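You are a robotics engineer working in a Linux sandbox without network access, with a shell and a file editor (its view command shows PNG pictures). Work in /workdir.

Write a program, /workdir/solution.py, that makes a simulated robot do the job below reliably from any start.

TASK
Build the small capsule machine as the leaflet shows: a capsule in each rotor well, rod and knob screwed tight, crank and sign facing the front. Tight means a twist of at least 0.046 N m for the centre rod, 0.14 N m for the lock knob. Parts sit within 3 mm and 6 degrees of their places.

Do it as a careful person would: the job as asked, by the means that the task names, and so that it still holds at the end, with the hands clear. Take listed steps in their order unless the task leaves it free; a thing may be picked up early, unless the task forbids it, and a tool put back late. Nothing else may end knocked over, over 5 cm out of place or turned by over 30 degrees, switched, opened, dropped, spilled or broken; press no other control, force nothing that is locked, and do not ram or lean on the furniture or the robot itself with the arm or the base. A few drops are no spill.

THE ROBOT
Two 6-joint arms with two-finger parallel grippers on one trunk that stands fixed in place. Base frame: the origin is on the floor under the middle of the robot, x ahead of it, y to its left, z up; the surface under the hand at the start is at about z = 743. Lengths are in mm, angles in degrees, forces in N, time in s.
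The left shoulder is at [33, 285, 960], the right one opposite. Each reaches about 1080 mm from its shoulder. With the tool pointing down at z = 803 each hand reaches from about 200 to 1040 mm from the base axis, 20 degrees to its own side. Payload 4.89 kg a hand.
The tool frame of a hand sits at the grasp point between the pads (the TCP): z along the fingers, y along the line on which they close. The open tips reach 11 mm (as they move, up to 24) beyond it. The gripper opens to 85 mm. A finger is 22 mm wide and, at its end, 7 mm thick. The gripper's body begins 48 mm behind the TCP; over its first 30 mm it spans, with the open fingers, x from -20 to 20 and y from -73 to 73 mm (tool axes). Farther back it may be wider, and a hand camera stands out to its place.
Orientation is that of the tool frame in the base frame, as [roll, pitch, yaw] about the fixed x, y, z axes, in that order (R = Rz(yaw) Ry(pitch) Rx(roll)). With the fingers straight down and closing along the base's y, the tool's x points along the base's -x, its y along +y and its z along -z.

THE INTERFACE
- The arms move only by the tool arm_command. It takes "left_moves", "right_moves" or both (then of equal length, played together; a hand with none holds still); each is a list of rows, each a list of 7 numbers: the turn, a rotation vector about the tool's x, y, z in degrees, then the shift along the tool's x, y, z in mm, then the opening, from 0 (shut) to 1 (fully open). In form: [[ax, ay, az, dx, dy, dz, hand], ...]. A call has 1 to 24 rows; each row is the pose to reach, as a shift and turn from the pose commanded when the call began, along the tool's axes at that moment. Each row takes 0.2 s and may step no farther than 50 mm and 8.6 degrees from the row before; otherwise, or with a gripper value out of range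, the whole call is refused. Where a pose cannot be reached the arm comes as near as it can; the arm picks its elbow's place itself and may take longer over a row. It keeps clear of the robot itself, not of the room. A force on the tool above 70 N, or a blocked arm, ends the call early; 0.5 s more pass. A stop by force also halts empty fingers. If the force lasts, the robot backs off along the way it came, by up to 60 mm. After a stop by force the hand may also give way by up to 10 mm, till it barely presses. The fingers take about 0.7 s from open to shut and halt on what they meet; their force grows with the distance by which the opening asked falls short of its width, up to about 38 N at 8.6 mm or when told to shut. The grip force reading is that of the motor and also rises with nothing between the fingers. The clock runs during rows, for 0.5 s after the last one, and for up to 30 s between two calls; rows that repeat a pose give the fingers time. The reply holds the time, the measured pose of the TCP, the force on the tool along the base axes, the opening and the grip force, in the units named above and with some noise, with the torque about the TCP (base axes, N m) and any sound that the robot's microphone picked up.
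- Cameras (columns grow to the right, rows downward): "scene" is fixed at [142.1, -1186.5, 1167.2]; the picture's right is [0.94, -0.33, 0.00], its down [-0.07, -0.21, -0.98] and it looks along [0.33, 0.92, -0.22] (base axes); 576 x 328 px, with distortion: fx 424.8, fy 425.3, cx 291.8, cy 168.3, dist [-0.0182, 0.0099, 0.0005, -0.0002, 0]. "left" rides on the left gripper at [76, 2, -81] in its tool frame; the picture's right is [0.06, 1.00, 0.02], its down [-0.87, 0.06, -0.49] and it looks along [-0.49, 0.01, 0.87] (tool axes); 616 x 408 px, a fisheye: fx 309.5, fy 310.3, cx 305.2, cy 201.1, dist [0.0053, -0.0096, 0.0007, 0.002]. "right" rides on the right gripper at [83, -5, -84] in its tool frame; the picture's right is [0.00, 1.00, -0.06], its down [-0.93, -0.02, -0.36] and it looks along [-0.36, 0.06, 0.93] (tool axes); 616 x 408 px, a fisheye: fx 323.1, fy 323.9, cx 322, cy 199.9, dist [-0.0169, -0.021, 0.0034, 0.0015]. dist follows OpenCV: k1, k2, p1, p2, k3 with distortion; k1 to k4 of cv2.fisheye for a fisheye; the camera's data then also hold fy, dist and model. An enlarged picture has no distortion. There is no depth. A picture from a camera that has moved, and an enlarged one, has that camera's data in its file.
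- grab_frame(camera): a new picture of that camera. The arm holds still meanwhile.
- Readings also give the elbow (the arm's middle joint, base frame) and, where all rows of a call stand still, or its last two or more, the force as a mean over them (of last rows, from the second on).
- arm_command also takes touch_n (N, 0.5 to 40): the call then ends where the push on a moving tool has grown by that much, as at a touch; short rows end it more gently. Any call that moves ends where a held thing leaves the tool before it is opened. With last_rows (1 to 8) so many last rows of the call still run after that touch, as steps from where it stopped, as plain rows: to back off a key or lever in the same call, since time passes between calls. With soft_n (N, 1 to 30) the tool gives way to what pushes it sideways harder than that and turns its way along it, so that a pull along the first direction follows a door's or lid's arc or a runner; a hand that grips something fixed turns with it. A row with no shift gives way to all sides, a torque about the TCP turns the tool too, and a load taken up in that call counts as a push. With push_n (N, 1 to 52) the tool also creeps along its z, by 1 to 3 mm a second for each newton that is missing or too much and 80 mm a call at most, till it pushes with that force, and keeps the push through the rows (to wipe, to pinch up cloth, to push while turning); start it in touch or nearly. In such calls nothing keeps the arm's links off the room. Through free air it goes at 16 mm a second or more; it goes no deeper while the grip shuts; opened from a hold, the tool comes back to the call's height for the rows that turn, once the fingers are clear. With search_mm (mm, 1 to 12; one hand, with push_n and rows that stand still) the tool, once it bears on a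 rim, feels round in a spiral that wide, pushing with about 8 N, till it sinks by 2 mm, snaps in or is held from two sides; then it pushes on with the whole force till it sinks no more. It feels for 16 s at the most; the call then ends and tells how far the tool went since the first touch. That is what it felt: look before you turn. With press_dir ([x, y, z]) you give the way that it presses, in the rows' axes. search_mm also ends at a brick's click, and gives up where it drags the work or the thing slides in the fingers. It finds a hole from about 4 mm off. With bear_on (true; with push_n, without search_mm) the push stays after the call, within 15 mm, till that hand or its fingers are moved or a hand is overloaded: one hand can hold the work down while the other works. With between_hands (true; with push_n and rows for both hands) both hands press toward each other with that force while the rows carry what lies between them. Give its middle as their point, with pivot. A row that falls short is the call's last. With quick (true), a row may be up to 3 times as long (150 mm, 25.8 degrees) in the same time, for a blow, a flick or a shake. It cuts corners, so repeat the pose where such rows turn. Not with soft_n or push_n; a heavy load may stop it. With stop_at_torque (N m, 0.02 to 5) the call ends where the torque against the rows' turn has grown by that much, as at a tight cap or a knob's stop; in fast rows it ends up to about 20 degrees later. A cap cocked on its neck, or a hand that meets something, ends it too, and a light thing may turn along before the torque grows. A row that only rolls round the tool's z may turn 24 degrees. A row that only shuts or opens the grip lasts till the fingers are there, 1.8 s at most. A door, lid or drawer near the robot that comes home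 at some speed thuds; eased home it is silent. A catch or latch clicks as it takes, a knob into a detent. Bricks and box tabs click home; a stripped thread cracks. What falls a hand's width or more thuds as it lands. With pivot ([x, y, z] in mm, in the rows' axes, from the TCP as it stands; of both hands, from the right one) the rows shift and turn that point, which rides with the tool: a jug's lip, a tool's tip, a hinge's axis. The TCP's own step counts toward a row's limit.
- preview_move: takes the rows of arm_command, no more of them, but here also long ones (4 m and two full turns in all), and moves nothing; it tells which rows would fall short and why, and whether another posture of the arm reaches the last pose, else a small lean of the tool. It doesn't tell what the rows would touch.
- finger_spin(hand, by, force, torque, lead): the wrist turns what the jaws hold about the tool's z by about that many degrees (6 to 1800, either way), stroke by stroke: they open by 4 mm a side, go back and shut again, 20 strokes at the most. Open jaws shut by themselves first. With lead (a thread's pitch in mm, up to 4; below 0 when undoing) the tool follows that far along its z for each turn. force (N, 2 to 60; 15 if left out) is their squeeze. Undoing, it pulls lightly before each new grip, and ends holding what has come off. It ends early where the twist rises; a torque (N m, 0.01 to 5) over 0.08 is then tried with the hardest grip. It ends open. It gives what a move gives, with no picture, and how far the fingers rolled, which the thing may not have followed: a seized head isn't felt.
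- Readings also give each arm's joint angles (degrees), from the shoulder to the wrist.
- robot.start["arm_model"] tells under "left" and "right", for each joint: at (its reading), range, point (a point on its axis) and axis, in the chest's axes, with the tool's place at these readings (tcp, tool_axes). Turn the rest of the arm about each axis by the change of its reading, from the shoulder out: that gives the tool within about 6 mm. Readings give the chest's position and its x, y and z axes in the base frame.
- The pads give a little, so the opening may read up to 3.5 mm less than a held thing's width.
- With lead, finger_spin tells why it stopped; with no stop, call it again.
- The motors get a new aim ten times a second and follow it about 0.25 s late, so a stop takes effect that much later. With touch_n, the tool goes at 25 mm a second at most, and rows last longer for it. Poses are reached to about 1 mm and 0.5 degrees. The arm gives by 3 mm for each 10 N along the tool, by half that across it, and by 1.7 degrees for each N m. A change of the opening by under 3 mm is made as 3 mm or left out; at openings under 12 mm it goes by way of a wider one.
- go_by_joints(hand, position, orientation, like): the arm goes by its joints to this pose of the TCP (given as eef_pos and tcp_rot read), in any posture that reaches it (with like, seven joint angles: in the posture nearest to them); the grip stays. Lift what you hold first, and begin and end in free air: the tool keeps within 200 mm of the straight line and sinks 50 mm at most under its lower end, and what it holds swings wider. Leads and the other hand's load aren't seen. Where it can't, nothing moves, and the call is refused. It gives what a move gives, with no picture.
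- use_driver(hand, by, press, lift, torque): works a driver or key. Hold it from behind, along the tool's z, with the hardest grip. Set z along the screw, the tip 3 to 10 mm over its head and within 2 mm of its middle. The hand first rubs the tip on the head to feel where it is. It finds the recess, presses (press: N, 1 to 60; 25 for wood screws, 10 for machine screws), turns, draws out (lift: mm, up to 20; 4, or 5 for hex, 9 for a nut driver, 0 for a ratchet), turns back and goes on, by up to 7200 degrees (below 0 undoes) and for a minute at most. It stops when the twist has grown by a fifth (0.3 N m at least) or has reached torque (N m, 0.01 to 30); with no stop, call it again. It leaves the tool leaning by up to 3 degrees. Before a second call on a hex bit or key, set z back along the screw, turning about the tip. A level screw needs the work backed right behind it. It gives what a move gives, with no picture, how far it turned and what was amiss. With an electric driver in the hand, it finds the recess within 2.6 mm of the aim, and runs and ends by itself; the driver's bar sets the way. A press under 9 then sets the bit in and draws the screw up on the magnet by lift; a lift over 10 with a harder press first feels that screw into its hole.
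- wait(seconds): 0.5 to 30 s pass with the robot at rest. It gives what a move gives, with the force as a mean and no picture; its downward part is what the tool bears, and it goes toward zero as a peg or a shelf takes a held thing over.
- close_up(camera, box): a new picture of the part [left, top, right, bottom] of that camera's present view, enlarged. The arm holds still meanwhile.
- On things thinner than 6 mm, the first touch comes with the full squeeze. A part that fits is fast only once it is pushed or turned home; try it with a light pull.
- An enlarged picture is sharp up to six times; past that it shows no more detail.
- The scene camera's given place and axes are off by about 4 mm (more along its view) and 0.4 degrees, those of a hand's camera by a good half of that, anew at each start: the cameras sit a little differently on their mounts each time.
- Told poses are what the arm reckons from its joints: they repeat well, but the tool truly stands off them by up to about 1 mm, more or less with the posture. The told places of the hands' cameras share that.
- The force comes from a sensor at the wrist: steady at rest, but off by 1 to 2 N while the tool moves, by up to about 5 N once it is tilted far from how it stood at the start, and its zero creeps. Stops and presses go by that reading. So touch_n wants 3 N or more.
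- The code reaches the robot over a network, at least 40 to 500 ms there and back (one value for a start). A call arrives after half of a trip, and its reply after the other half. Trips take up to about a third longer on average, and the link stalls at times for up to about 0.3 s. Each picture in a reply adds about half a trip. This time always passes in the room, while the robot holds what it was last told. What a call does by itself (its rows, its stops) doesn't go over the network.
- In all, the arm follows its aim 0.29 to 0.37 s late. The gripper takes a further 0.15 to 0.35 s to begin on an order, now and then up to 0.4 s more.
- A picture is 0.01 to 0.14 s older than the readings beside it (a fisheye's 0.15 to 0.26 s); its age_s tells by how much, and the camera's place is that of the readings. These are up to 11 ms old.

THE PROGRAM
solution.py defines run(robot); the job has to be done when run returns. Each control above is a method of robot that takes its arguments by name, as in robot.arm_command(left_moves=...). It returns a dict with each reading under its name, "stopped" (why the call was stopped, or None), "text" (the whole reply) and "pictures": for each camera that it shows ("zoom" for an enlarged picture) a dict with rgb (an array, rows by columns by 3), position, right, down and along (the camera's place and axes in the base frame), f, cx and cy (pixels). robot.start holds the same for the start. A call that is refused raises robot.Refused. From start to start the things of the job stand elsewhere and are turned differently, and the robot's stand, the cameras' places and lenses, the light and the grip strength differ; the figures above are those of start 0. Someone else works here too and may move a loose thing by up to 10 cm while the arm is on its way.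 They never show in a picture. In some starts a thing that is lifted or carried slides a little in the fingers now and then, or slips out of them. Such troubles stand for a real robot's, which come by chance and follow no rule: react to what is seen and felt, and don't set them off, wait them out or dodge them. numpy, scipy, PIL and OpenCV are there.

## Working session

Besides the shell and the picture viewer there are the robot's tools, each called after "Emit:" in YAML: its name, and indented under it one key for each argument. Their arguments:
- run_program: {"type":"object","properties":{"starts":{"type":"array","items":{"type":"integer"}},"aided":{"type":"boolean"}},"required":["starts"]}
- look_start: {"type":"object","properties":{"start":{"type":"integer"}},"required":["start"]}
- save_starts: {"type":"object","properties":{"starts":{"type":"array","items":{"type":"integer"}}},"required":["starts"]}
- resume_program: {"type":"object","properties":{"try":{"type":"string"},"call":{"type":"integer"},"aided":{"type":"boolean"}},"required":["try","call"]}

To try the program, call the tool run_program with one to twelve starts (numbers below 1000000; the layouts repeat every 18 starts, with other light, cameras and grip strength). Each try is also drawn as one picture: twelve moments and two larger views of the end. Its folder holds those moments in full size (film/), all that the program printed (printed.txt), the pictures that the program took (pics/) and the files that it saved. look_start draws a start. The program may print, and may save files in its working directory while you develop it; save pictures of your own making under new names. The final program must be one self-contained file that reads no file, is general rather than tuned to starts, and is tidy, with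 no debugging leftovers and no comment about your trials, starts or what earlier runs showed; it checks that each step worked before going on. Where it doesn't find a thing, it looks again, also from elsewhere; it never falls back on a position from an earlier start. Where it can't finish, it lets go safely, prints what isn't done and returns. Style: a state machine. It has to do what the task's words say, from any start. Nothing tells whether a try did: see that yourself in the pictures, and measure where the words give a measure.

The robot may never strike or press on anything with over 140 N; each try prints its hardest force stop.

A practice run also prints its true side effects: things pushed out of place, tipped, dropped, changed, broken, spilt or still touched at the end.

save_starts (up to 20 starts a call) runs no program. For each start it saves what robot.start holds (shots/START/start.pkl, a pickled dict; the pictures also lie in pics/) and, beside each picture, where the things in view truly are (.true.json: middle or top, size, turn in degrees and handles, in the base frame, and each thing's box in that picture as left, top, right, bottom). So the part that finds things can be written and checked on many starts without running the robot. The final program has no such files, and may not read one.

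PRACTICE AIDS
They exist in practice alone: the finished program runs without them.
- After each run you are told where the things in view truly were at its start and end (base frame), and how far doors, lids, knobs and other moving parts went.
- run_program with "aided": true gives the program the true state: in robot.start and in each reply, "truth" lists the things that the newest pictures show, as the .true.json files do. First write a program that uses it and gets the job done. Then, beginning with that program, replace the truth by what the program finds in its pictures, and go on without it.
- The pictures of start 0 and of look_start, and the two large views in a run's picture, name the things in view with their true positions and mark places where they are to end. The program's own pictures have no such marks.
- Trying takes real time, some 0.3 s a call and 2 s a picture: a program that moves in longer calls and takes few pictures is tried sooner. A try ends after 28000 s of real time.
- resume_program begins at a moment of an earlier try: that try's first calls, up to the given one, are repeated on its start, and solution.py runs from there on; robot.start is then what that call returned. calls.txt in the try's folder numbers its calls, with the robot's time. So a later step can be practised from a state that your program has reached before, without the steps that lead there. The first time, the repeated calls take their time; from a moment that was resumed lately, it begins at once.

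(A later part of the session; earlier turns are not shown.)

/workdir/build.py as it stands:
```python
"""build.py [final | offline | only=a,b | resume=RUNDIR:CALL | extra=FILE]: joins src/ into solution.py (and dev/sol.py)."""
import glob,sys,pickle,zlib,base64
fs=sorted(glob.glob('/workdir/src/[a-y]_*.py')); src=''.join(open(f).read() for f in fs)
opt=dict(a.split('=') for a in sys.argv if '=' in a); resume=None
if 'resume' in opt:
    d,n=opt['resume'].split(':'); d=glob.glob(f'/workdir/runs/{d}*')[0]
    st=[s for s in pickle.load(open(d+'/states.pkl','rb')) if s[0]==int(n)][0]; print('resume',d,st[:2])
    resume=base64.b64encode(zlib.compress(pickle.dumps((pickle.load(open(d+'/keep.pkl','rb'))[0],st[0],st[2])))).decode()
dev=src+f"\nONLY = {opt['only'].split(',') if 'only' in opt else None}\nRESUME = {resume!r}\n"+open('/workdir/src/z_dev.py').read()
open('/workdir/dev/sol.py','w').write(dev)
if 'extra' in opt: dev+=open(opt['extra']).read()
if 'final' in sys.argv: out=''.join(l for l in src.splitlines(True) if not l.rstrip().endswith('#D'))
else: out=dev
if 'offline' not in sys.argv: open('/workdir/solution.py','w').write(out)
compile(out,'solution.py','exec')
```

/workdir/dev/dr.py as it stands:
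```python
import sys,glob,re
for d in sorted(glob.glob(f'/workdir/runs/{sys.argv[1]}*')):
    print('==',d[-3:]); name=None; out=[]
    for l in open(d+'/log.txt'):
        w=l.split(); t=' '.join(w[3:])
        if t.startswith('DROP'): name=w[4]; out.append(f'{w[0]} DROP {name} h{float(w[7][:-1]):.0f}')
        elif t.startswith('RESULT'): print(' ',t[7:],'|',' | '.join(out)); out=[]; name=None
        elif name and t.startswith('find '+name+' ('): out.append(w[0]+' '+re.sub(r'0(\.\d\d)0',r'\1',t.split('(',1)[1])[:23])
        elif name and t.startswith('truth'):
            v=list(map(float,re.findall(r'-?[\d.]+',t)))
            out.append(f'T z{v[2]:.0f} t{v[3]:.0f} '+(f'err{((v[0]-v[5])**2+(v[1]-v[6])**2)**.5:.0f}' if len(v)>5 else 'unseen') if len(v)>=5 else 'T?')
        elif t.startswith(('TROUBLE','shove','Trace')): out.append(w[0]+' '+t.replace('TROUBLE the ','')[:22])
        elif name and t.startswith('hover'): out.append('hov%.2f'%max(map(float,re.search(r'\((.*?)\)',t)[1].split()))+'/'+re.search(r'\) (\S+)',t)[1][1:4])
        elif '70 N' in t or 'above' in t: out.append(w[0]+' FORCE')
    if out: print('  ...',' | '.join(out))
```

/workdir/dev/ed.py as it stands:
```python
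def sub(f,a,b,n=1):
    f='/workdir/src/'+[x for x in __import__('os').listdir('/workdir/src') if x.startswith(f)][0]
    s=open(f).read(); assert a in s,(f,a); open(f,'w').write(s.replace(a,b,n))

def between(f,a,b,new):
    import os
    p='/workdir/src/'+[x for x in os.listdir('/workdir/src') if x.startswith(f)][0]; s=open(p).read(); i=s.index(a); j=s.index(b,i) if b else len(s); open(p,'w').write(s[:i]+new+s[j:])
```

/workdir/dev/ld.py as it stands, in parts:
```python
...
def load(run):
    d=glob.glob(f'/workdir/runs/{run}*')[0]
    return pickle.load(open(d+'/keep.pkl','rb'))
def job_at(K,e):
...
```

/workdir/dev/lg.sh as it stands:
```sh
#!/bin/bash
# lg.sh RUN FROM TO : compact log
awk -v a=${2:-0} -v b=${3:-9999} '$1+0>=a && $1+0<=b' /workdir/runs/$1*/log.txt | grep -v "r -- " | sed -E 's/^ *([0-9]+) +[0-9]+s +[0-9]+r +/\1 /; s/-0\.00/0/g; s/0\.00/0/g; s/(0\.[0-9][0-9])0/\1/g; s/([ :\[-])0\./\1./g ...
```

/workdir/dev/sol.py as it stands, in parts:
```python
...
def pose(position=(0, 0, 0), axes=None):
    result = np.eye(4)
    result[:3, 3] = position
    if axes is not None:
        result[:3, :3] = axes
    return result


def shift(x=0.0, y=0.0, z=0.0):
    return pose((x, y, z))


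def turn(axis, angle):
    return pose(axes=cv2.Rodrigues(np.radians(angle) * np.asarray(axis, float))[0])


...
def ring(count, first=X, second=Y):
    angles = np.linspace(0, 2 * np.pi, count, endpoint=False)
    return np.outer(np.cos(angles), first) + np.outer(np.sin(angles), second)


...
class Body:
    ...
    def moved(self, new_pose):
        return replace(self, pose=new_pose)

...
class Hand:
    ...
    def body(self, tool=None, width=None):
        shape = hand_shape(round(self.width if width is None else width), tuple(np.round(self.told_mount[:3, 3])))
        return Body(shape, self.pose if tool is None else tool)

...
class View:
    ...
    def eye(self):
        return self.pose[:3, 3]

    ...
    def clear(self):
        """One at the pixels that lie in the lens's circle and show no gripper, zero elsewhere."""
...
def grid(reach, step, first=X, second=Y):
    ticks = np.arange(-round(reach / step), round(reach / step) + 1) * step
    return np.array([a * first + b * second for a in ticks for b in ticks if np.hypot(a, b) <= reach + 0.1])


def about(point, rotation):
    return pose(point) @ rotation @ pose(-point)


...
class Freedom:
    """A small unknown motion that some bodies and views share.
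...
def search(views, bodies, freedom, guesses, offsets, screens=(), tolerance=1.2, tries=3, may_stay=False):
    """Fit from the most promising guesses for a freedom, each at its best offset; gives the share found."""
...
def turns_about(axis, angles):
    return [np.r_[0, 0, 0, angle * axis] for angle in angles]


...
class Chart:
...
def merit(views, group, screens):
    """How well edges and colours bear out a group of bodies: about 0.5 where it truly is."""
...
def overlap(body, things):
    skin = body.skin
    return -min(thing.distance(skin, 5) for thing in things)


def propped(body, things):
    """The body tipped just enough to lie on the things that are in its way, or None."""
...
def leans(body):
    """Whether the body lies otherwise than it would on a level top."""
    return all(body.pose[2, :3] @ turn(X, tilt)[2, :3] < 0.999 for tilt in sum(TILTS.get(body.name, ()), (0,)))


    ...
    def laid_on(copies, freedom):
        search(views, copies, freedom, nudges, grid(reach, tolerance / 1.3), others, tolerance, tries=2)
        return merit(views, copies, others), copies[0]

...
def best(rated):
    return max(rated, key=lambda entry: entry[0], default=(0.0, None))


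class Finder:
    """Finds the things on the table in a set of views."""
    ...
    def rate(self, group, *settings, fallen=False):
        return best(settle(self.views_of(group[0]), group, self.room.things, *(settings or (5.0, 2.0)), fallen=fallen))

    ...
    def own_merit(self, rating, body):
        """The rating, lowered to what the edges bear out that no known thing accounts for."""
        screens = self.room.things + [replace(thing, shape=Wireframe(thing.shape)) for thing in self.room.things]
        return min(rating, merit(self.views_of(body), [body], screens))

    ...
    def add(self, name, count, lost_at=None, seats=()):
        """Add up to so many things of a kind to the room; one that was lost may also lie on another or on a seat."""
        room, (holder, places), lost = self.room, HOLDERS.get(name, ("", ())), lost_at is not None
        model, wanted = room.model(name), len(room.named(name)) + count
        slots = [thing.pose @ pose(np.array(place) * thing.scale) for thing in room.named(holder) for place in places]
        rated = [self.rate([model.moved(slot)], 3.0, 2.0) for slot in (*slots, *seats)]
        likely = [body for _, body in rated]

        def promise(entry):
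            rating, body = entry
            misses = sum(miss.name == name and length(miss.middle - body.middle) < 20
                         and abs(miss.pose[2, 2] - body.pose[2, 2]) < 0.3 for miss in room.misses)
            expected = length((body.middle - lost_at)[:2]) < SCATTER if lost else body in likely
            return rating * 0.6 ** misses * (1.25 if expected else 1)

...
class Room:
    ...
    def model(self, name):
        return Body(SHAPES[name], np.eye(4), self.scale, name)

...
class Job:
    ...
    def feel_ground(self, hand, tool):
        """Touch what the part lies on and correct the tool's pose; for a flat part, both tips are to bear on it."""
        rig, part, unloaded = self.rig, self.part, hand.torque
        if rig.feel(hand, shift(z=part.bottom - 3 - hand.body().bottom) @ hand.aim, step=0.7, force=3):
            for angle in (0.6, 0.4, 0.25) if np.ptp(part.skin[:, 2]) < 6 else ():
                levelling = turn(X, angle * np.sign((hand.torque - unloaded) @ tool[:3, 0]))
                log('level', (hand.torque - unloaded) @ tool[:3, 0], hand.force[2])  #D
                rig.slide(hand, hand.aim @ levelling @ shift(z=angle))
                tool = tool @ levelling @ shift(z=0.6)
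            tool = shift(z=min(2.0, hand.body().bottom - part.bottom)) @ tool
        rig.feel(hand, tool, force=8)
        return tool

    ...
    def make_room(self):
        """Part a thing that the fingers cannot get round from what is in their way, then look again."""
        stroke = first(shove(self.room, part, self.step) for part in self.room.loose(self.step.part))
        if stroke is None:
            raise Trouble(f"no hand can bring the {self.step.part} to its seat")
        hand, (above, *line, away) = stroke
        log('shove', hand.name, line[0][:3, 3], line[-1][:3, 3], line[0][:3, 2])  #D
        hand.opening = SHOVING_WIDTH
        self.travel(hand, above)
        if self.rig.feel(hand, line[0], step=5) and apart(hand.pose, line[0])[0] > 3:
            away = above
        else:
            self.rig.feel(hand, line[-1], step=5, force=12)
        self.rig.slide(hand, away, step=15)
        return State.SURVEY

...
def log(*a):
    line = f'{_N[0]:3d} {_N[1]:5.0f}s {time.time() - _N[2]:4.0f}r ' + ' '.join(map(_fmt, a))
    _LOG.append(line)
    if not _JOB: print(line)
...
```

Emit:
run_program:
  starts: [109,111,113,116,117,120]
  aided: true

```text
start 109: the program ran to its end; ended at 945 s after 289 calls; force stops 0; side effects: none; picture: runs/027_start109/film.png
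truly, at the start (base frame, mm): machine housing middle [560.0, 70.0, 795.0], turned 131.0 degrees; prize scoop middle [467.0, -95.0, 751.0], turned -166.0 degrees; coin plate middle [762.0, -239.0, 748.0], turned 141.0 degrees; capsule rotor middle [415.0, 230.0, 754.0], turned -99.0 degrees; mini capsule middle [647.0, 405.0, 753.0], turned 62.0 degrees; mini capsule middle [578.0, 321.0, 761.0], turned 93.0 degrees; mini capsule middle [579.0, 284.0, 761.0], turned -137.0 degrees; mini capsule middle [579.0, 246.0, 761.0], turned 174.0 degrees; rotor guard middle [706.0, 184.0, 749.0], turned 43.0 degrees; capsule hopper middle [781.0, 3.0, 781.0], turned -176.0 degrees; hopper cover middle [837.0, -128.0, 750.0], turned 105.0 degrees; header sign middle [597.0, -250.0, 768.0], turned 101.0 degrees; centre rod middle [580.0, 209.0, 789.0], turned 73.0 degrees; lock knob middle [507.0, 458.0, 750.0], turned -77.0 degrees; slotted holder middle [589.0, -209.0, 747.0], turned -79.0 degrees; capsule holder middle [578.0, 290.0, 747.0], turned -89.0 degrees
truly, at the end (base frame, mm): machine housing middle [540.0, 94.0, 795.0], turned 130.0 degrees; prize scoop middle [466.0, -95.0, 751.0], turned -165.0 degrees; coin plate middle [762.0, -239.0, 748.0], turned 141.0 degrees; capsule rotor middle [415.0, 230.0, 754.0], turned -99.0 degrees; mini capsule middle [578.0, 321.0, 761.0], turned 93.0 degrees; mini capsule middle [579.0, 284.0, 761.0], turned -137.0 degrees; mini capsule middle [579.0, 246.0, 761.0], turned 174.0 degrees; rotor guard middle [706.0, 184.0, 749.0], turned 43.0 degrees; capsule hopper middle [781.0, 3.0, 781.0], turned -176.0 degrees; hopper cover middle [837.0, -128.0, 750.0], turned 105.0 degrees; header sign middle [600.0, -40.0, 741.0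], turned -10.0 degrees; centre rod middle [420.0, 20.0, 785.0], turned 80.0 degrees; lock knob middle [507.0, 458.0, 750.0], turned -77.0 degrees; capsule holder middle [578.0, 290.0, 747.0], turned -89.0 degrees; slotted holder middle [589.0, -209.0, 747.0], turned -79.0 degrees

start 111: the program ran to its end; ended at 858 s after 298 calls; force stops 0; side effects: none; picture: runs/027_start111/film.png
truly, at the start (base frame, mm): machine housing middle [606.0, -125.0, 788.0], turned 120.0 degrees; prize scoop middle [352.0, -79.0, 745.0], turned 119.0 degrees; coin plate middle [443.0, -225.0, 742.0], turned 151.0 degrees; capsule rotor middle [434.0, 59.0, 748.0], turned -96.0 degrees; mini capsule middle [616.0, 172.0, 755.0], turned 130.0 degrees; mini capsule middle [607.0, 137.0, 755.0], turned 78.0 degrees; mini capsule middle [597.0, 102.0, 755.0], turned 100.0 degrees; mini capsule middle [587.0, 67.0, 755.0], turned -22.0 degrees; rotor guard middle [480.0, -71.0, 743.0], turned -171.0 degrees; capsule hopper middle [585.0, -308.0, 774.0], turned -140.0 degrees; hopper cover middle [511.0, -488.0, 744.0], turned -36.0 degrees; header sign middle [337.0, -526.0, 761.0], turned 75.0 degrees; centre rod middle [578.0, 31.0, 782.0], turned 104.0 degrees; lock knob middle [508.0, 234.0, 743.0], turned -74.0 degrees; capsule holder middle [598.0, 108.0, 741.0], turned -105.0 degrees; leaflet middle [810.0, 172.0, 871.0], turned -91.0 degrees
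truly, at the end (base frame, mm): machine housing middle [606.0, -125.0, 788.0], turned 120.0 degrees; prize scoop middle [352.0, -79.0, 745.0], turned 119.0 degrees; coin plate middle [443.0, -225.0, 742.0], turned 151.0 degrees; capsule rotor middle [434.0, 59.0, 748.0], turned -96.0 degrees; mini capsule middle [616.0, 172.0, 755.0], turned 130.0 degrees; mini capsule middle [607.0, 137.0, 755.0], turned 78.0 degrees; mini capsule middle [597.0, 102.0, 755.0], turned 100.0 degrees; mini capsule middle [587.0, 67.0, 755.0], turned -22.0 degrees; rotor guard middle [480.0, -71.0, 743.0], turned -171.0 degrees; capsule hopper middle [585.0, -308.0, 774.0], turned -140.0 degrees; hopper cover middle [511.0, -488.0, 744.0], turned -36.0 degrees; header sign middle [521.0, 100.0, 735.0], turned 74.0 degrees; centre rod middle [521.0, -20.0, 779.0], turned 117.0 degrees; lock knob middle [508.0, 234.0, 743.0], turned -74.0 degrees; slotted holder middle [348.0, -487.0, 741.0], turned -105.0 degrees; capsule holder middle [598.0, 108.0, 741.0], turned -105.0 degrees

start 113: the program ran to its end; ended at 945 s after 316 calls; force stops 0; side effects: wr spindle was dropped, not set down; picture: runs/027_start113/film.png
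truly, at the start (base frame, mm): machine housing middle [686.0, -163.0, 797.0], turned -68.0 degrees; prize scoop middle [708.0, 127.0, 753.0], turned 102.0 degrees; coin plate middle [791.0, -507.0, 751.0], turned -24.0 degrees; capsule rotor middle [477.0, -600.0, 756.0], turned -69.0 degrees; mini capsule middle [825.0, 125.0, 764.0], turned -140.0 degrees; mini capsule middle [812.0, 90.0, 764.0], turned 112.0 degrees; mini capsule middle [798.0, 55.0, 764.0], turned -144.0 degrees; mini capsule middle [784.0, 21.0, 764.0], turned -144.0 degrees; rotor guard middle [501.0, -144.0, 752.0], turned -162.0 degrees; capsule hopper middle [622.0, -342.0, 783.0], turned -170.0 degrees; hopper cover middle [511.0, 2.0, 753.0], turned -80.0 degrees; header sign middle [459.0, -358.0, 770.0], turned 127.0 degrees; centre rod middle [770.0, -14.0, 792.0], turned -39.0 degrees; lock knob middle [749.0, 230.0, 752.0], turned -90.0 degrees; slotted holder middle [435.0, -325.0, 750.0], turned -53.0 degrees; capsule holder middle [800.0, 61.0, 750.0], turned -112.0 degrees
truly, at the end (base frame, mm): machine housing middle [686.0, -163.0, 797.0], turned -68.0 degrees; prize scoop middle [708.0, 127.0, 753.0], turned 102.0 degrees; coin plate middle [791.0, -507.0, 751.0], turned -24.0 degrees; capsule rotor middle [477.0, -600.0, 756.0], turned -69.0 degrees; mini capsule middle [825.0, 125.0, 764.0], turned -140.0 degrees; mini capsule middle [812.0, 90.0, 764.0], turned 112.0 degrees; mini capsule middle [798.0, 55.0, 764.0], turned -144.0 degrees; mini capsule middle [784.0, 21.0, 764.0], turned -144.0 degrees; rotor guard middle [501.0, -144.0, 752.0], turned -162.0 degrees; capsule hopper middle [622.0, -341.0, 783.0], turned -171.0 degrees; hopper cover middle [511.0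, 2.0, 753.0], turned -80.0 degrees; header sign middle [541.0, 180.0, 743.0], turned 3.0 degrees; centre rod middle [770.0, -21.0, 792.0], turned -32.0 degrees; lock knob middle [749.0, 230.0, 752.0], turned -90.0 degrees; slotted holder middle [435.0, -325.0, 750.0], turned -53.0 degrees

start 116: the program ran to its end; ended at 1103 s after 363 calls; force stops 0; side effects: none; picture: runs/027_start116/film.png
truly, at the start (base frame, mm): machine housing middle [453.0, -87.0, 795.0], turned 6.0 degrees; prize scoop middle [525.0, -310.0, 751.0], turned -178.0 degrees; coin plate middle [561.0, -236.0, 748.0], turned 47.0 degrees; capsule rotor middle [459.0, 41.0, 754.0], turned 37.0 degrees; mini capsule middle [602.0, 147.0, 761.0], turned -64.0 degrees; mini capsule middle [621.0, 115.0, 761.0], turned 123.0 degrees; mini capsule middle [639.0, 82.0, 761.0], turned -107.0 degrees; mini capsule middle [657.0, 49.0, 761.0], turned -34.0 degrees; rotor guard middle [466.0, 177.0, 749.0], turned 150.0 degrees; capsule hopper middle [674.0, -92.0, 781.0], turned 94.0 degrees; hopper cover middle [635.0, -468.0, 750.0], turned 20.0 degrees; header sign middle [422.0, -506.0, 768.0], turned 66.0 degrees; centre rod middle [675.0, 17.0, 789.0], turned -136.0 degrees; lock knob middle [496.0, 335.0, 749.0], turned 164.0 degrees; leaflet middle [862.0, 165.0, 867.0], turned -94.0 degrees; capsule holder middle [636.0, 87.0, 747.0], turned -61.0 degrees
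truly, at the end (base frame, mm): machine housing middle [455.0, -99.0, 795.0], turned 3.0 degrees; prize scoop middle [525.0, -310.0, 751.0], turned -178.0 degrees; coin plate middle [561.0, -236.0, 748.0], turned 47.0 degrees; capsule rotor middle [459.0, 40.0, 754.0], turned 37.0 degrees; mini capsule middle [602.0, 147.0, 761.0], turned -64.0 degrees; mini capsule middle [621.0, 115.0, 761.0], turned 123.0 degrees; mini capsule middle [639.0, 82.0, 761.0], turned -107.0 degrees; mini capsule middle [657.0, 49.0, 761.0], turned -34.0 degrees; rotor guard middle [466.0, 177.0, 749.0], turned 150.0 degrees; capsule hopper middle [674.0, -92.0, 781.0], turned 94.0 degrees; hopper cover middle [635.0, -468.0, 750.0], turned 20.0 degrees; header sign middle [560.0, -41.0, 741.0], turned -59.0 degrees; centre rod middle [517.0, 101.0, 745.0], turned 0.0 degrees; lock knob middle [496.0, 335.0, 749.0], turned 164.0 degrees; slotted holder middle [439.0, -468.0, 747.0], turned -114.0 degrees

start 117: the program ran to its end; ended at 1089 s after 356 calls; force stops 0; side effects: wr sign was dropped, not set down; picture: runs/027_start117/film.png
truly, at the start (base frame, mm): machine housing middle [709.0, -110.0, 788.0], turned -165.0 degrees; prize scoop middle [882.0, 34.0, 746.0], turned -107.0 degrees; coin plate middle [559.0, -190.0, 743.0], turned 131.0 degrees; capsule rotor middle [645.0, 95.0, 749.0], turned -42.0 degrees; mini capsule middle [803.0, 214.0, 755.0], turned -71.0 degrees; mini capsule middle [799.0, 178.0, 755.0], turned -179.0 degrees; mini capsule middle [795.0, 143.0, 755.0], turned -81.0 degrees; mini capsule middle [791.0, 107.0, 755.0], turned -136.0 degrees; rotor guard middle [648.0, -271.0, 744.0], turned -17.0 degrees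; capsule hopper middle [885.0, -162.0, 775.0], turned 89.0 degrees; hopper cover middle [827.0, -488.0, 745.0], turned 48.0 degrees; header sign middle [587.0, -438.0, 762.0], turned 79.0 degrees; centre rod middle [786.0, 72.0, 783.0], turned -94.0 degrees; lock knob middle [713.0, 283.0, 744.0], turned -53.0 degrees; slotted holder middle [595.0, -399.0, 742.0], turned -101.0 degrees; capsule holder middle [796.0, 148.0, 742.0], turned -97.0 degrees
truly, at the end (base frame, mm): machine housing middle [731.0, -105.0, 788.0], turned -165.0 degrees; prize scoop middle [882.0, 34.0, 746.0], turned -107.0 degrees; coin plate middle [559.0, -190.0, 743.0], turned 131.0 degrees; capsule rotor middle [645.0, 95.0, 749.0], turned -42.0 degrees; mini capsule middle [803.0, 214.0, 755.0], turned -71.0 degrees; mini capsule middle [799.0, 178.0, 755.0], turned -179.0 degrees; mini capsule middle [795.0, 143.0, 755.0], turned -81.0 degrees; mini capsule middle [790.0, 107.0, 755.0], turned -136.0 degrees; rotor guard middle [648.0, -271.0, 744.0], turned -17.0 degrees; capsule hopper middle [885.0, -162.0, 775.0], turned 89.0 degrees; hopper cover middle [827.0, -488.0, 745.0], turned 48.0 degrees; header sign middle [603.0, -76.0, 743.0], turned -61.0 degrees; centre rod middle [643.0, -27.0, 740.0], turned 128.0 degrees; lock knob middle [713.0, 283.0, 744.0], turned -53.0 degrees; slotted holder middle [595.0, -399.0, 742.0], turned -101.0 degrees

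start 120: the program ran to its end; ended at 677 s after 243 calls; force stops 0; side effects: none; picture: runs/027_start120/film.png
truly, at the start (base frame, mm): machine housing middle [577.0, 23.0, 791.0], turned -93.0 degrees; prize scoop middle [446.0, -13.0, 747.0], turned 106.0 degrees; coin plate middle [509.0, -456.0, 745.0], turned 41.0 degrees; capsule rotor middle [380.0, 149.0, 750.0], turned -14.0 degrees; mini capsule middle [477.0, 266.0, 749.0], turned 112.0 degrees; mini capsule middle [550.0, 262.0, 758.0], turned -159.0 degrees; mini capsule middle [542.0, 226.0, 758.0], turned 175.0 degrees; mini capsule middle [534.0, 189.0, 758.0], turned -65.0 degrees; rotor guard middle [414.0, 344.0, 746.0], turned -129.0 degrees; capsule hopper middle [609.0, -139.0, 777.0], turned -148.0 degrees; hopper cover middle [809.0, -288.0, 747.0], turned 84.0 degrees; header sign middle [507.0, -259.0, 764.0], turned 131.0 degrees; centre rod middle [526.0, 153.0, 786.0], turned 69.0 degrees; lock knob middle [362.0, 382.0, 746.0], turned 147.0 degrees; leaflet middle [726.0, 401.0, 875.0], turned -68.0 degrees; capsule holder middle [543.0, 231.0, 744.0], turned -103.0 degrees
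truly, at the end (base frame, mm): machine housing middle [577.0, 23.0, 791.0], turned -93.0 degrees; prize scoop middle [426.0, 26.0, 747.0], turned 125.0 degrees; coin plate middle [509.0, -456.0, 745.0], turned 41.0 degrees; capsule rotor middle [380.0, 149.0, 750.0], turned -14.0 degrees; mini capsule middle [477.0, 266.0, 749.0], turned 112.0 degrees; mini capsule middle [553.0, 267.0, 758.0], turned -158.0 degrees; mini capsule middle [545.0, 231.0, 758.0], turned 176.0 degrees; mini capsule middle [537.0, 194.0, 758.0], turned -63.0 degrees; rotor guard middle [414.0, 344.0, 746.0], turned -129.0 degrees; capsule hopper middle [609.0, -139.0, 777.0], turned -148.0 degrees; hopper cover middle [809.0, -288.0, 747.0], turned 84.0 degrees; header sign middle [740.0, -40.0, 737.0], turned 130.0 degrees; centre rod middle [480.0, -82.0, 742.0], turned -98.0 degrees; lock knob middle [362.0, 382.0, 746.0], turned 147.0 degrees; slotted holder middle [480.0, -228.0, 744.0], turned -49.0 degrees; capsule holder middle [546.0, 236.0, 744.0], turned -102.0 degrees
```

```bash
cd /workdir; python3 dev/dr.py 027; grep -h "level\|grip " runs/027_start1{09,11}/log.txt | cut -c1-100 | tail -32
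```

```text
== 109
  rod ok | 46 DROP rod h137 | 68 (.47 0 4) (.19 126 0) ( | T z50 t0 err0 | hov0.40/.71
  sign ok | 93 DROP sign h143 | 115 (.50 -90 0) (.22 0 4) ( | T z2 t90 err1 | 115 shove right [608.82 3. | 141 (.54 -90 -1) (.21 0 4)  | T z2 t90 err1 | 141 shove right [599.51 12 | 167 (.52 -90 0) (.17 0 4) ( | T z2 t90 err2 | hov0.71/.98
  rod ok | 194 DROP rod h190 | 216 (.30 0 0) (.19 90 -1) ( | T z46 t0 err1 | hov0.42/.62
  sign ok | 246 DROP sign h193 | 268 (.58 -90 1) (.20 0 4) ( | T z2 t90 err1 | hov0.73/.79
== 111
  rod ok | 45 DROP rod h188 | 67 (.34 0 0) (.24 55 -2) ( | T z47 t0 err1 | hov0.46/.58
  sign ok | 91 DROP sign h111 | 113 (.81 90 0) (.51 90 1) ( | T z3 t90 err1 | hov0.86/.76 | 127 sign slipped out of th | 149 (.82 90 0) (.22 0 4) (. | T z3 t90 err0 | hov0.86/.76
  rod ok | 177 DROP rod h170 | 199 (.38 0 -1) (.24 90 0) ( | T z47 t0 err0 | hov0.46/.67
  sign FAILED | 217 sign is not where it w | 238 TROUBLE no hand can br | 259 TROUBLE no hand can br | 280 sign is not where it w
== 113
  rod FAILED | 45 DROP rod h189 | 67 (.26 90 1) (.20 0 3) (. | T z50 t9 err89 | 67 TROUBLE no hand can br | 89 (.22 0 3) (.19 90 83) ( | T z50 t9 err2 | hov0.24/.32 | 95 rod is not where it wa | 117 (.22 90 83) (.20 0 3) ( | T z50 t9 err200
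  sign ok | 128 DROP sign h237 | 150 (.86 90 1) (.38 91 -1)  | T z1 t90 err0 | hov0.85/.99
  rod FAILED | 172 rod is not where it wa | 220 TROUBLE no hand can br
  sign ok | 252 DROP sign h84 | 274 (.84 90 0) (.35 90 2) ( | T z1 t90 err1 | 296 (.86 90 0) (.36 90 2) ( | T z1 t90 err1 | hov0.86/.76
== 116
  rod ok | 45 DROP rod h189 | 67 (.47 0 3) (.20 90 0) (. | T z50 t0 err0 | hov0.47/.63
  sign ok | 91 DROP sign h120 | 113 (.63 -90 1) (.15 90 0)  | T z2 t90 err1 | hov0.77/.81
  rod FAILED | 142 DROP rod h153 | 164 (.30 90 0) (.19 90 -1)  | T z9 t90 err54 | 164 TROUBLE no hand can br | 186 (.22 90 0) (.20 90 0) ( | T z9 t90 err53 | 186 shove left [449.51 -1. | 212 (.29 90 0) (.24 90 0) ( | T z9 t90 err55 | 212 TROUBLE no hand can br | 234 (.31 90 0) (.20 90 -1)  | T z9 t90 err54
  sign ok | 248 fingers missed the sig | 286 DROP sign h193 | 308 (.59 -90 1) (.15 90 0)  | T z2 t90 err0 | hov0.70/.53 | 320 fingers missed the sig | 342 (.59 -90 1) (.14 0 4) ( | T z2 t90 err1 | hov0.69/.97
== 117
  rod ok | 45 DROP rod h184 | 67 (.29 90 15) (.13 90 0)  | T z23 t86 err5 | hov0.35/.65
  sign ok | 93 DROP sign h111 | 115 (.83 70 1) (.19 0 4) (. | T z11 t112 err0 | hov0.85/.69
  rod FAILED | 143 DROP rod h138 | 165 (.39 90 -1) (.12 90 0)  | T z6 t90 err0 | 165 TROUBLE no hand can br | 187 (.42 90 0) (.12 90 -1)  | T z6 t90 err1 | 187 shove left [635.73 -13 | 214 (.43 90 -1) (.14 90 0)  | T z6 t90 err0 | 214 shove right [634.16 -9 | 240 (.43 90 -1) (.16 90 0)  | T z6 t90 err1
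  sign FAILED | 256 DROP sign h205 | 278 (.78 90 2) (.21 90 -1)  | T z9 t107 err1 | 300 (.78 90 1) (.32 90 0) ( | T z9 t107 err1 | hov0.71/.29 | 305 sign is not where it w | 327 (.72 90 0) (.29 90 0) ( | T z9 t107 err1 | hov0.59/.28 | 332 sign is not where it w | 354 (.79 90 1) (.21 90 0) ( | T z9 t107 err1
== 120
  rod ok | 46 DROP rod h190 | 68 (.26 0 3) (.20 90 0) (. | T z51 t10 err3 | hov0.37/.43
  sign ok | 93 DROP sign h91 | 115 (.82 90 0) (.15 90 0) ( | T z2 t90 err0 | hov0.85/.00
  rod ok | 147 DROP rod h162 | 169 (.37 90 0) (.11 90 81)  | T z7 t90 err1 | hov0.50/.62
  sign ok | 200 DROP sign h213 | 222 (.83 90 1) (.37 90 1) ( | T z2 t90 err0 | hov0.87/.69
 43   131s  163r grip 11.6 11.8 [-0.55 0.25 -0.12] [0.00 0.30 -0.20]
 76   241s  332r grip 11.6 11.8 [-0.57 -0.21 -0.47] [0.20 0.60 0.20]
 90   279s  361r grip 3.2 3.0 [0.16 -0.00 0.04] [0.30 0.40 1.30]
175   606s  834r level 0.078 0.000
176   607s  835r level -0.059 2.3
177   609s  836r level -0.075 2.3
180   614s  839r grip 49.1 49.3 [-0.14 0.41 -1.55] [-0.50 2.80 5.50]
191   638s  861r grip 11.6 11.8 [-0.31 0.21 -0.36] [-0.80 0.00 -0.20]
224   750s 1016r grip 11.6 11.8 [0.02 0.37 0.29] [-0.10 0.50 0.10]
238   786s 1043r level -0.018 0.500
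239   787s 1044r level 0.120 2.5
240   789s 1045r level 0.127 2.5
243   794s 1049r grip 58.8 59.2 [0.02 -0.21 -1.29] [-0.90 1.70 5.00]
276   914s 1218r level 0.001 0.500
277   916s 1219r level -0.082 2.2
278   918s 1220r level -0.050 2.4
281   923s 1224r grip 59.1 59.2 [0.47 -0.15 -0.89] [-0.70 0.70 3.40]
 42   110s  145r grip 11.2 11.6 [-0.47 0.36 0.17] [0.00 -0.50 0.90]
 75   208s  293r grip 11.5 11.6 [0.09 0.25 -0.29] [0.70 -0.30 0.80]
 88   235s  315r grip 3.1 2.9 [-0.12 0.15 -0.50] [0.00 -0.10 1.00]
121   338s  459r level 0.011 0.100
122   340s  460r level -0.185 3.3
123   341s  461r level -0.119 2.2
126   346s  465r grip 57.7 58.0 [-1.10 0.08 -1.44] [-1.40 0.50 8.20]
157   435s  587r level 0.000 0.900
158   436s  588r level -0.113 3.3
159   438s  589r level -0.119 2.6
162   442s  592r grip 57.7 58.0 [-0.12 0.52 -1.64] [-0.20 2.20 6.30]
174   474s  623r grip 11.5 11.6 [0.22 -0.05 -0.38] [-0.20 0.10 1.20]
207   570s  757r grip 11.2 11.6 [0.39 -0.11 -0.20] [1.00 0.20 0.20]
```

```bash
cd /workdir/dev && cat > sk.py <<'E'
"""sk.py RUN:CALL ... : the last kept views up to that call, without overlays"""
from ld import *
import sys
rows=[]
for a in sys.argv[1:]:
    run,call=a.split(':'); K=load(run); e=[e for e in K[1:] if e['call']<=int(call)][-1]; job,views=job_at(K,e)
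    ims=[cv2.resize(v.rgb[::-1,::-1,::-1],(500,500)) for v in views[-3:]]; ims+=[ims[0]*0]*(3-len(ims)); rows.append(np.hstack(ims))
cv2.imwrite('/workdir/pics/m.png',np.vstack(rows))
E
python3 sk.py 027_start116:164 027_start117:165 027_start117:278; ./lg.sh 027_start117 187 222 150 | grep -v "find\|things"
```

```text
187 truth (((647.0 -43.0) 6 90 135.0)) ([647.00 -44.00 6.00])
187 shove left [635.73 -130.76 798.13] [682.14 -118.49 798.13] [0 0 -1.00]
191 > arm_command (stopped in row 8 (left hand): touch)
208 housing .594 ([732.23 -109.73 734.02] -165.1 .947)
214 truth (((647.0 -43.0) 6 90 135.0)) ([647.00 -43.00 5.00])
214 shove right [634.16 -94.77 763.22] [640.54 -47.20 763.22] [.21 -.27 -.94]
```

View /workdir/pics/m.png

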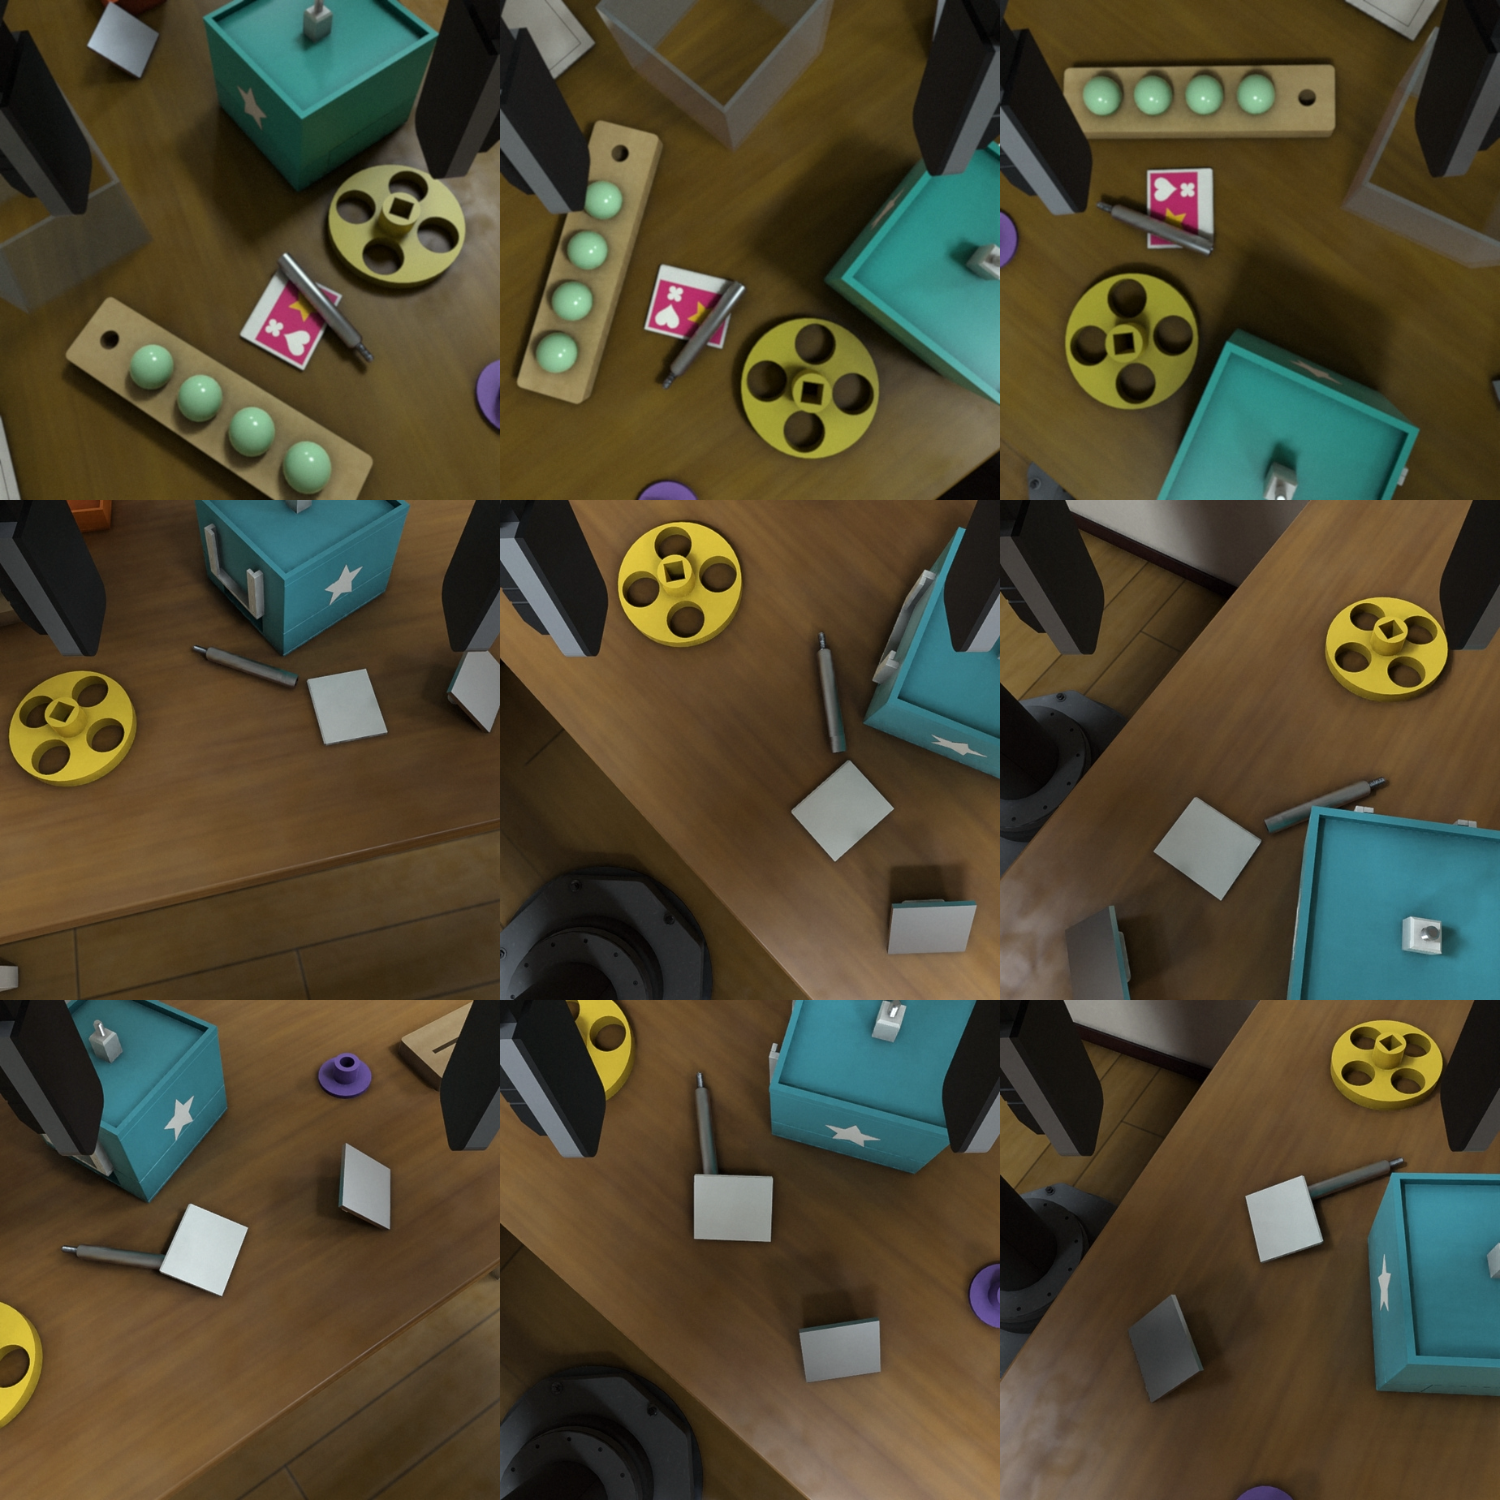

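```bash
cd /workdir && grep -n "def seek\|def turn_over\|def head_down" src/g_job.py && sed -n '/^def overlap/,/^def best/p' src/e_find.py && dev/lg.sh 027_start116 236 250 150 | grep -v "find\|things"; dev/lg.sh 027_start116 308 322 150 | grep -v "find\|things"
```

```text
316:    def seek(self, part, count):
490:    def head_down(self, views):
496:    def turn_over(self):
def overlap(body, things):
    skin = body.skin
    return -min(thing.distance(skin, 5) for thing in things)


def propped(body, things):
    """The body tipped just enough to lie on the things that are in its way, or None."""
    for angle, axis in itertools.product(range(4, 50, 3), ring(16)):
        tipped = body.moved(about(body.middle, turn(axis, angle)) @ body.pose)
        tipped.pose = shift(z=body.bottom - tipped.bottom) @ tipped.pose
        if overlap(tipped, things) < 1:
            return tipped
    return None


def leans(body):
    """Whether the body lies otherwise than it would on a level top."""
    return all(body.pose[2, :3] @ turn(X, tilt)[2, :3] < 0.999 for tilt in sum(TILTS.get(body.name, ()), (0,)))


def settle(views, group, screens, reach, tolerance, spread=(0.5, 0, 0, 20), turns=None, flip_odds=0.8, any_face=False,
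           fallen=False):
    """Copies of a resting group with their merits: fitted as it lies and in its look-alike poses.

    Of two faces, the one that has fewer edges to show explains less of the pictures and is rated down.
    A part that has fallen may lean on another thing.
    """
    body, faces = group[0], []
    centre = body.world((body.shape.solids[0].low + body.shape.solids[0].high) / 2)
    centre[2] = body.bottom
    nudges = turns_about(Z, np.arange(-2, 3) * np.degrees(1.5 * tolerance / body.radius))
    others = [screen for screen in screens if screen not in group]

    def laid_on(copies, freedom):
        search(views, copies, freedom, nudges, grid(reach, tolerance / 1.3), others, tolerance, tries=2)
        return merit(views, copies, others), copies[0]

    def fitted(motion):
        copies = [member.moved(motion @ member.pose) for member in group]
        rating, level = laid_on(copies, Freedom(dict.fromkeys(copies, pose(centre)), (reach, reach, *spread)))
        leaning = fallen and (propped(level, others) if overlap(level, others) > 2 else leans(level) and replace(level))
        if leaning:
            return best([(rating, level), laid_on([leaning], free(leaning, (reach, reach, 3, 5, 5, 20)))])
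        return rating, level

    for flip in (np.eye(4), *flips(body, any_face)):
        tipped = abs(body.pose[2, 2]) > 0.99 > abs((flip @ body.pose)[2, 2])
        angles = range(0, 360, 20) if tipped else turns or LOOK_ALIKE.get(body.name, (0,))
        rated = [fitted(about(centre, turn(Z, angle)) @ flip) for angle in angles]
        faces.append((1 + sum(len(view.edges(best(rated)[1], others)) for view in views), rated))
    most = max(count for count, _ in faces)
    return [((flip_odds if face else 1) * min(rating, CHANCE + (rating - CHANCE) * count / most), candidate)
            for face, (count, rated) in enumerate(faces) for rating, candidate in rated]


def best(rated):
239 hover (0.452 .30 .474 .31 .381 .256 .38 .254) .769 [-2.07 -1.19 -.09 0 .16 0]
241 > arm_command (stopped in row 11 (left hand): touch)
242 > arm_command (stopped in row 4 (left hand): touch)
242 level -.01 .70
243 level -.026 1.600
244 level -.057 2.1
246 > arm_command (stopped in row 3 (left hand): touch)
246 grip 67.3 49.3 [-.26 .16 -5.90] [-.10 -.30 1.90]
248 TROUBLE the fingers missed the sign
308 truth (((570.0 54.0) 2 90 31.0)) ([570 54.00 3.00])
313 hover (0.703 .383 .652 .344 .412 .239 .431 .238) .535 [.08 -.85 -.23 0 -.07 0]
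318 grip 37.2 49.3 [-.25 -.36 -2.00] [-.30 .20 4.50]
320 TROUBLE the fingers missed the sign
```

```bash
cd /workdir/dev && python3 - <<'E'
from ed import *
between('e_','def propped','def leans','''def propped(body, things):
    """A copy of the body, tipped just enough to lie on the things that are in its way, if that can be done."""
    for angle, axis in itertools.product(range(0, 50, 3), ring(16)):
        tipped = body.moved(about(body.middle, turn(axis, angle)) @ body.pose)
        tipped.pose = shift(z=body.bottom - tipped.bottom) @ tipped.pose
        if overlap(tipped, things) < 1.5:
            return tipped
    return replace(body)


''')
between('e_','    def laid_on(copies','    for flip in (np.eye(4)','''    def laid_on(copies, leeway, guesses):
        freedom = Freedom(dict.fromkeys(copies, pose(centre)), (reach, reach, *leeway))
        search(views, copies, freedom, guesses, grid(reach, tolerance / 1.3), others, tolerance, tries=2)
        return merit(views, copies, others), copies[0]

    def fitted(motion):
        level = laid_on([member.moved(motion @ member.pose) for member in group], spread, nudges)
        if fallen and overlap(level[1], others) > -3:
            tips = [guess for axis in ring(8) for guess in turns_about(axis, [8])]
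            tipped = laid_on([propped(level[1], others)], (2, 7, 7, 20), nudges + tips)
            return best([level, tipped]) if leans(tipped[1]) else level
        return level

''')
sub('e_','''        rated = [self.rate([model.moved(slot)], 3.0, 2.0) for slot in (*slots, *seats)]
''','''        rated = [self.rate([model.moved(slot)], 3.0, 2.0, fallen=lost) for slot in (*slots, *seats)]
        log('slots', name, [(round(r, 2), round(self.own_merit(r, b), 2)) for r, b in rated])  #D
''')
sub('g_','part.bottom - 3 - hand.body().bottom','part.bottom - 5 - hand.body().bottom')
sub('g_','for angle in (0.6, 0.4, 0.25) if','for angle in (0, 0.6, 0.35, 0.2) if')
sub('g_','hand.aim @ levelling @ shift(z=angle))','hand.aim @ levelling @ shift(z=angle or 0.8))')
sub('g_','tool = tool @ levelling @ shift(z=0.6)','tool = tool @ levelling @ shift(z=0.45)')
sub('g_','step=5, force=12)','step=5, force=20)')
E
cd .. && python3 build.py offline && cd dev && cat > t29.py <<'E'
from ld import *
import sys,sol
L=[]; sol.log=lambda *a: L.append(a)
for run in sys.argv[1:]:
    K=load(run); e=[e for e in K[1:] if e['tag']=='survey'][0]; e2=[e for e in K[1:] if e['tag'].startswith('hover')][0]
    job,views=job_at(K,dict(e2,views=e['views'])); room=job.room; out=[]
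    for name in ('sign','rod'):
        room.things=[t for t in room.things if t.name!=name]; L.clear(); Finder(views,room).add(name,1); out.append([tuple(map(float,x)) for x in sorted(L[0][2])[::-1]])
    print(run[-3:],*out,flush=True)
E
export OMP_NUM_THREADS=1; (python3 t29.py 018_start1{08,09,10,11,12,13} 019_start11{4,5,6,7,8,9} > /tmp/a.txt 2>&1 & python3 t29.py 021_start12{0,1,2,3,4,5} 023_start1{26,27,28,29,30,31} > /tmp/b.txt 2>&1; wait); cat /tmp/a.txt /tmp/b.txt
```

```text
Traceback (most recent call last):
  File "/workdir/dev/t29.py", line 8, in <module>
    room.things=[t for t in room.things if t.name!=name]; L.clear(); Finder(views,room).add(name,1); out.append([tuple(map(float,x)) for x in sorted(L[0][2])[::-1]])
                                                                     ~~~~~~^^^^^^^^^^^^
  File "/workdir/dev/sol.py", line 1216, in __init__
    far, left, right, near = room.borders[:, :3] * room.borders[:, 3:]
                             ~~~~~~~~~~~~^^^^^^^
TypeError: 'NoneType' object is not subscriptable
Traceback (most recent call last):
  File "/workdir/dev/t29.py", line 8, in <module>
    room.things=[t for t in room.things if t.name!=name]; L.clear(); Finder(views,room).add(name,1); out.append([tuple(map(float,x)) for x in sorted(L[0][2])[::-1]])
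                                                                     ~~~~~~^^^^^^^^^^^^
  File "/workdir/dev/sol.py", line 1216, in __init__
    far, left, right, near = room.borders[:, :3] * room.borders[:, 3:]
                             ~~~~~~~~~~~~^^^^^^^
TypeError: 'NoneType' object is not subscriptable
```

```bash
cd /workdir/dev && sed -i "s/room=job.room; out=\[\]/room=state_at(run,e2['call'])[0].room; out=[]/" t29.py; export OMP_NUM_THREADS=1; (python3 t29.py 018_start1{08,09,10,11,12,13} 019_start11{4,5,6,7,8,9} > /tmp/a.txt 2>&1 & python3 t29.py 021_start12{0,1,2,3,4,5} 023_start1{26,27,28,29,30,31} > /tmp/b.txt 2>&1; wait); cat /tmp/a.txt /tmp/b.txt
```

```text
108 [(0.36, 0.36), (0.09, 0.02)] [(0.25, 0.25), (0.08, 0.08)]
109 [(0.45, 0.45), (0.1, 0.01)] [(0.29, 0.29), (0.08, 0.07)]
110 [(0.44, 0.41), (0.14, 0.04)] [(0.26, 0.26), (0.01, 0.01)]
111 [(0.33, 0.27), (0.19, 0.01)] [(0.27, 0.27), (0.02, 0.02)]
112 [(0.45, 0.45), (0.09, 0.01)] [(0.31, 0.3), (0.08, 0.06)]
113 [(0.4, 0.36), (0.14, 0.04)] [(0.25, 0.25), (0.03, 0.03)]
114 [(0.37, 0.27), (0.11, 0.02)] [(0.27, 0.27), (0.04, 0.04)]
115 [(0.52, 0.52), (0.13, 0.01)] [(0.29, 0.29), (0.05, 0.05)]
116 [(0.48, 0.48), (0.03, 0.0)] [(0.32, 0.32), (0.06, 0.04)]
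117 [(0.46, 0.46), (0.1, 0.01)] [(0.26, 0.26), (0.03, 0.03)]
118 [(0.46, 0.46), (0.11, 0.01)] [(0.3, 0.3), (0.03, 0.03)]
119 [(0.45, 0.45), (0.07, 0.03)] [(0.28, 0.28), (0.03, 0.03)]
120 [(0.42, 0.42), (0.07, 0.02)] [(0.28, 0.28), (0.01, 0.0)]
121 [(0.42, 0.42), (0.14, 0.01)] [(0.29, 0.29), (0.04, 0.04)]
122 [(0.48, 0.48), (0.09, 0.02)] [(0.29, 0.29), (0.04, 0.04)]
123 [(0.44, 0.44), (0.07, 0.02)] [(0.24, 0.24), (0.05, 0.05)]
124 [(0.47, 0.47), (0.11, -0.01)] [(0.26, 0.26), (0.09, 0.09)]
125 [(0.42, 0.42), (0.09, 0.03)] [(0.28, 0.28), (0.08, 0.08)]
126 [(0.42, 0.42), (0.08, 0.01)] [(0.26, 0.26), (0.06, 0.06)]
127 [(0.46, 0.46), (0.14, 0.0)] [(0.28, 0.28), (0.04, 0.04)]
128 [(0.41, 0.38), (0.12, 0.03)] [(0.24, 0.24), (0.01, 0.01)]
129 [(0.35, 0.31), (0.16, 0.02)] [(0.33, 0.33), (0.06, 0.06)]
130 [(0.4, 0.4), (0.1, 0.02)] [(0.32, 0.32), (0.09, 0.08)]
131 [(0.43, 0.33), (0.13, 0.03)] [(0.21, 0.21), (0.02, 0.02)]
```

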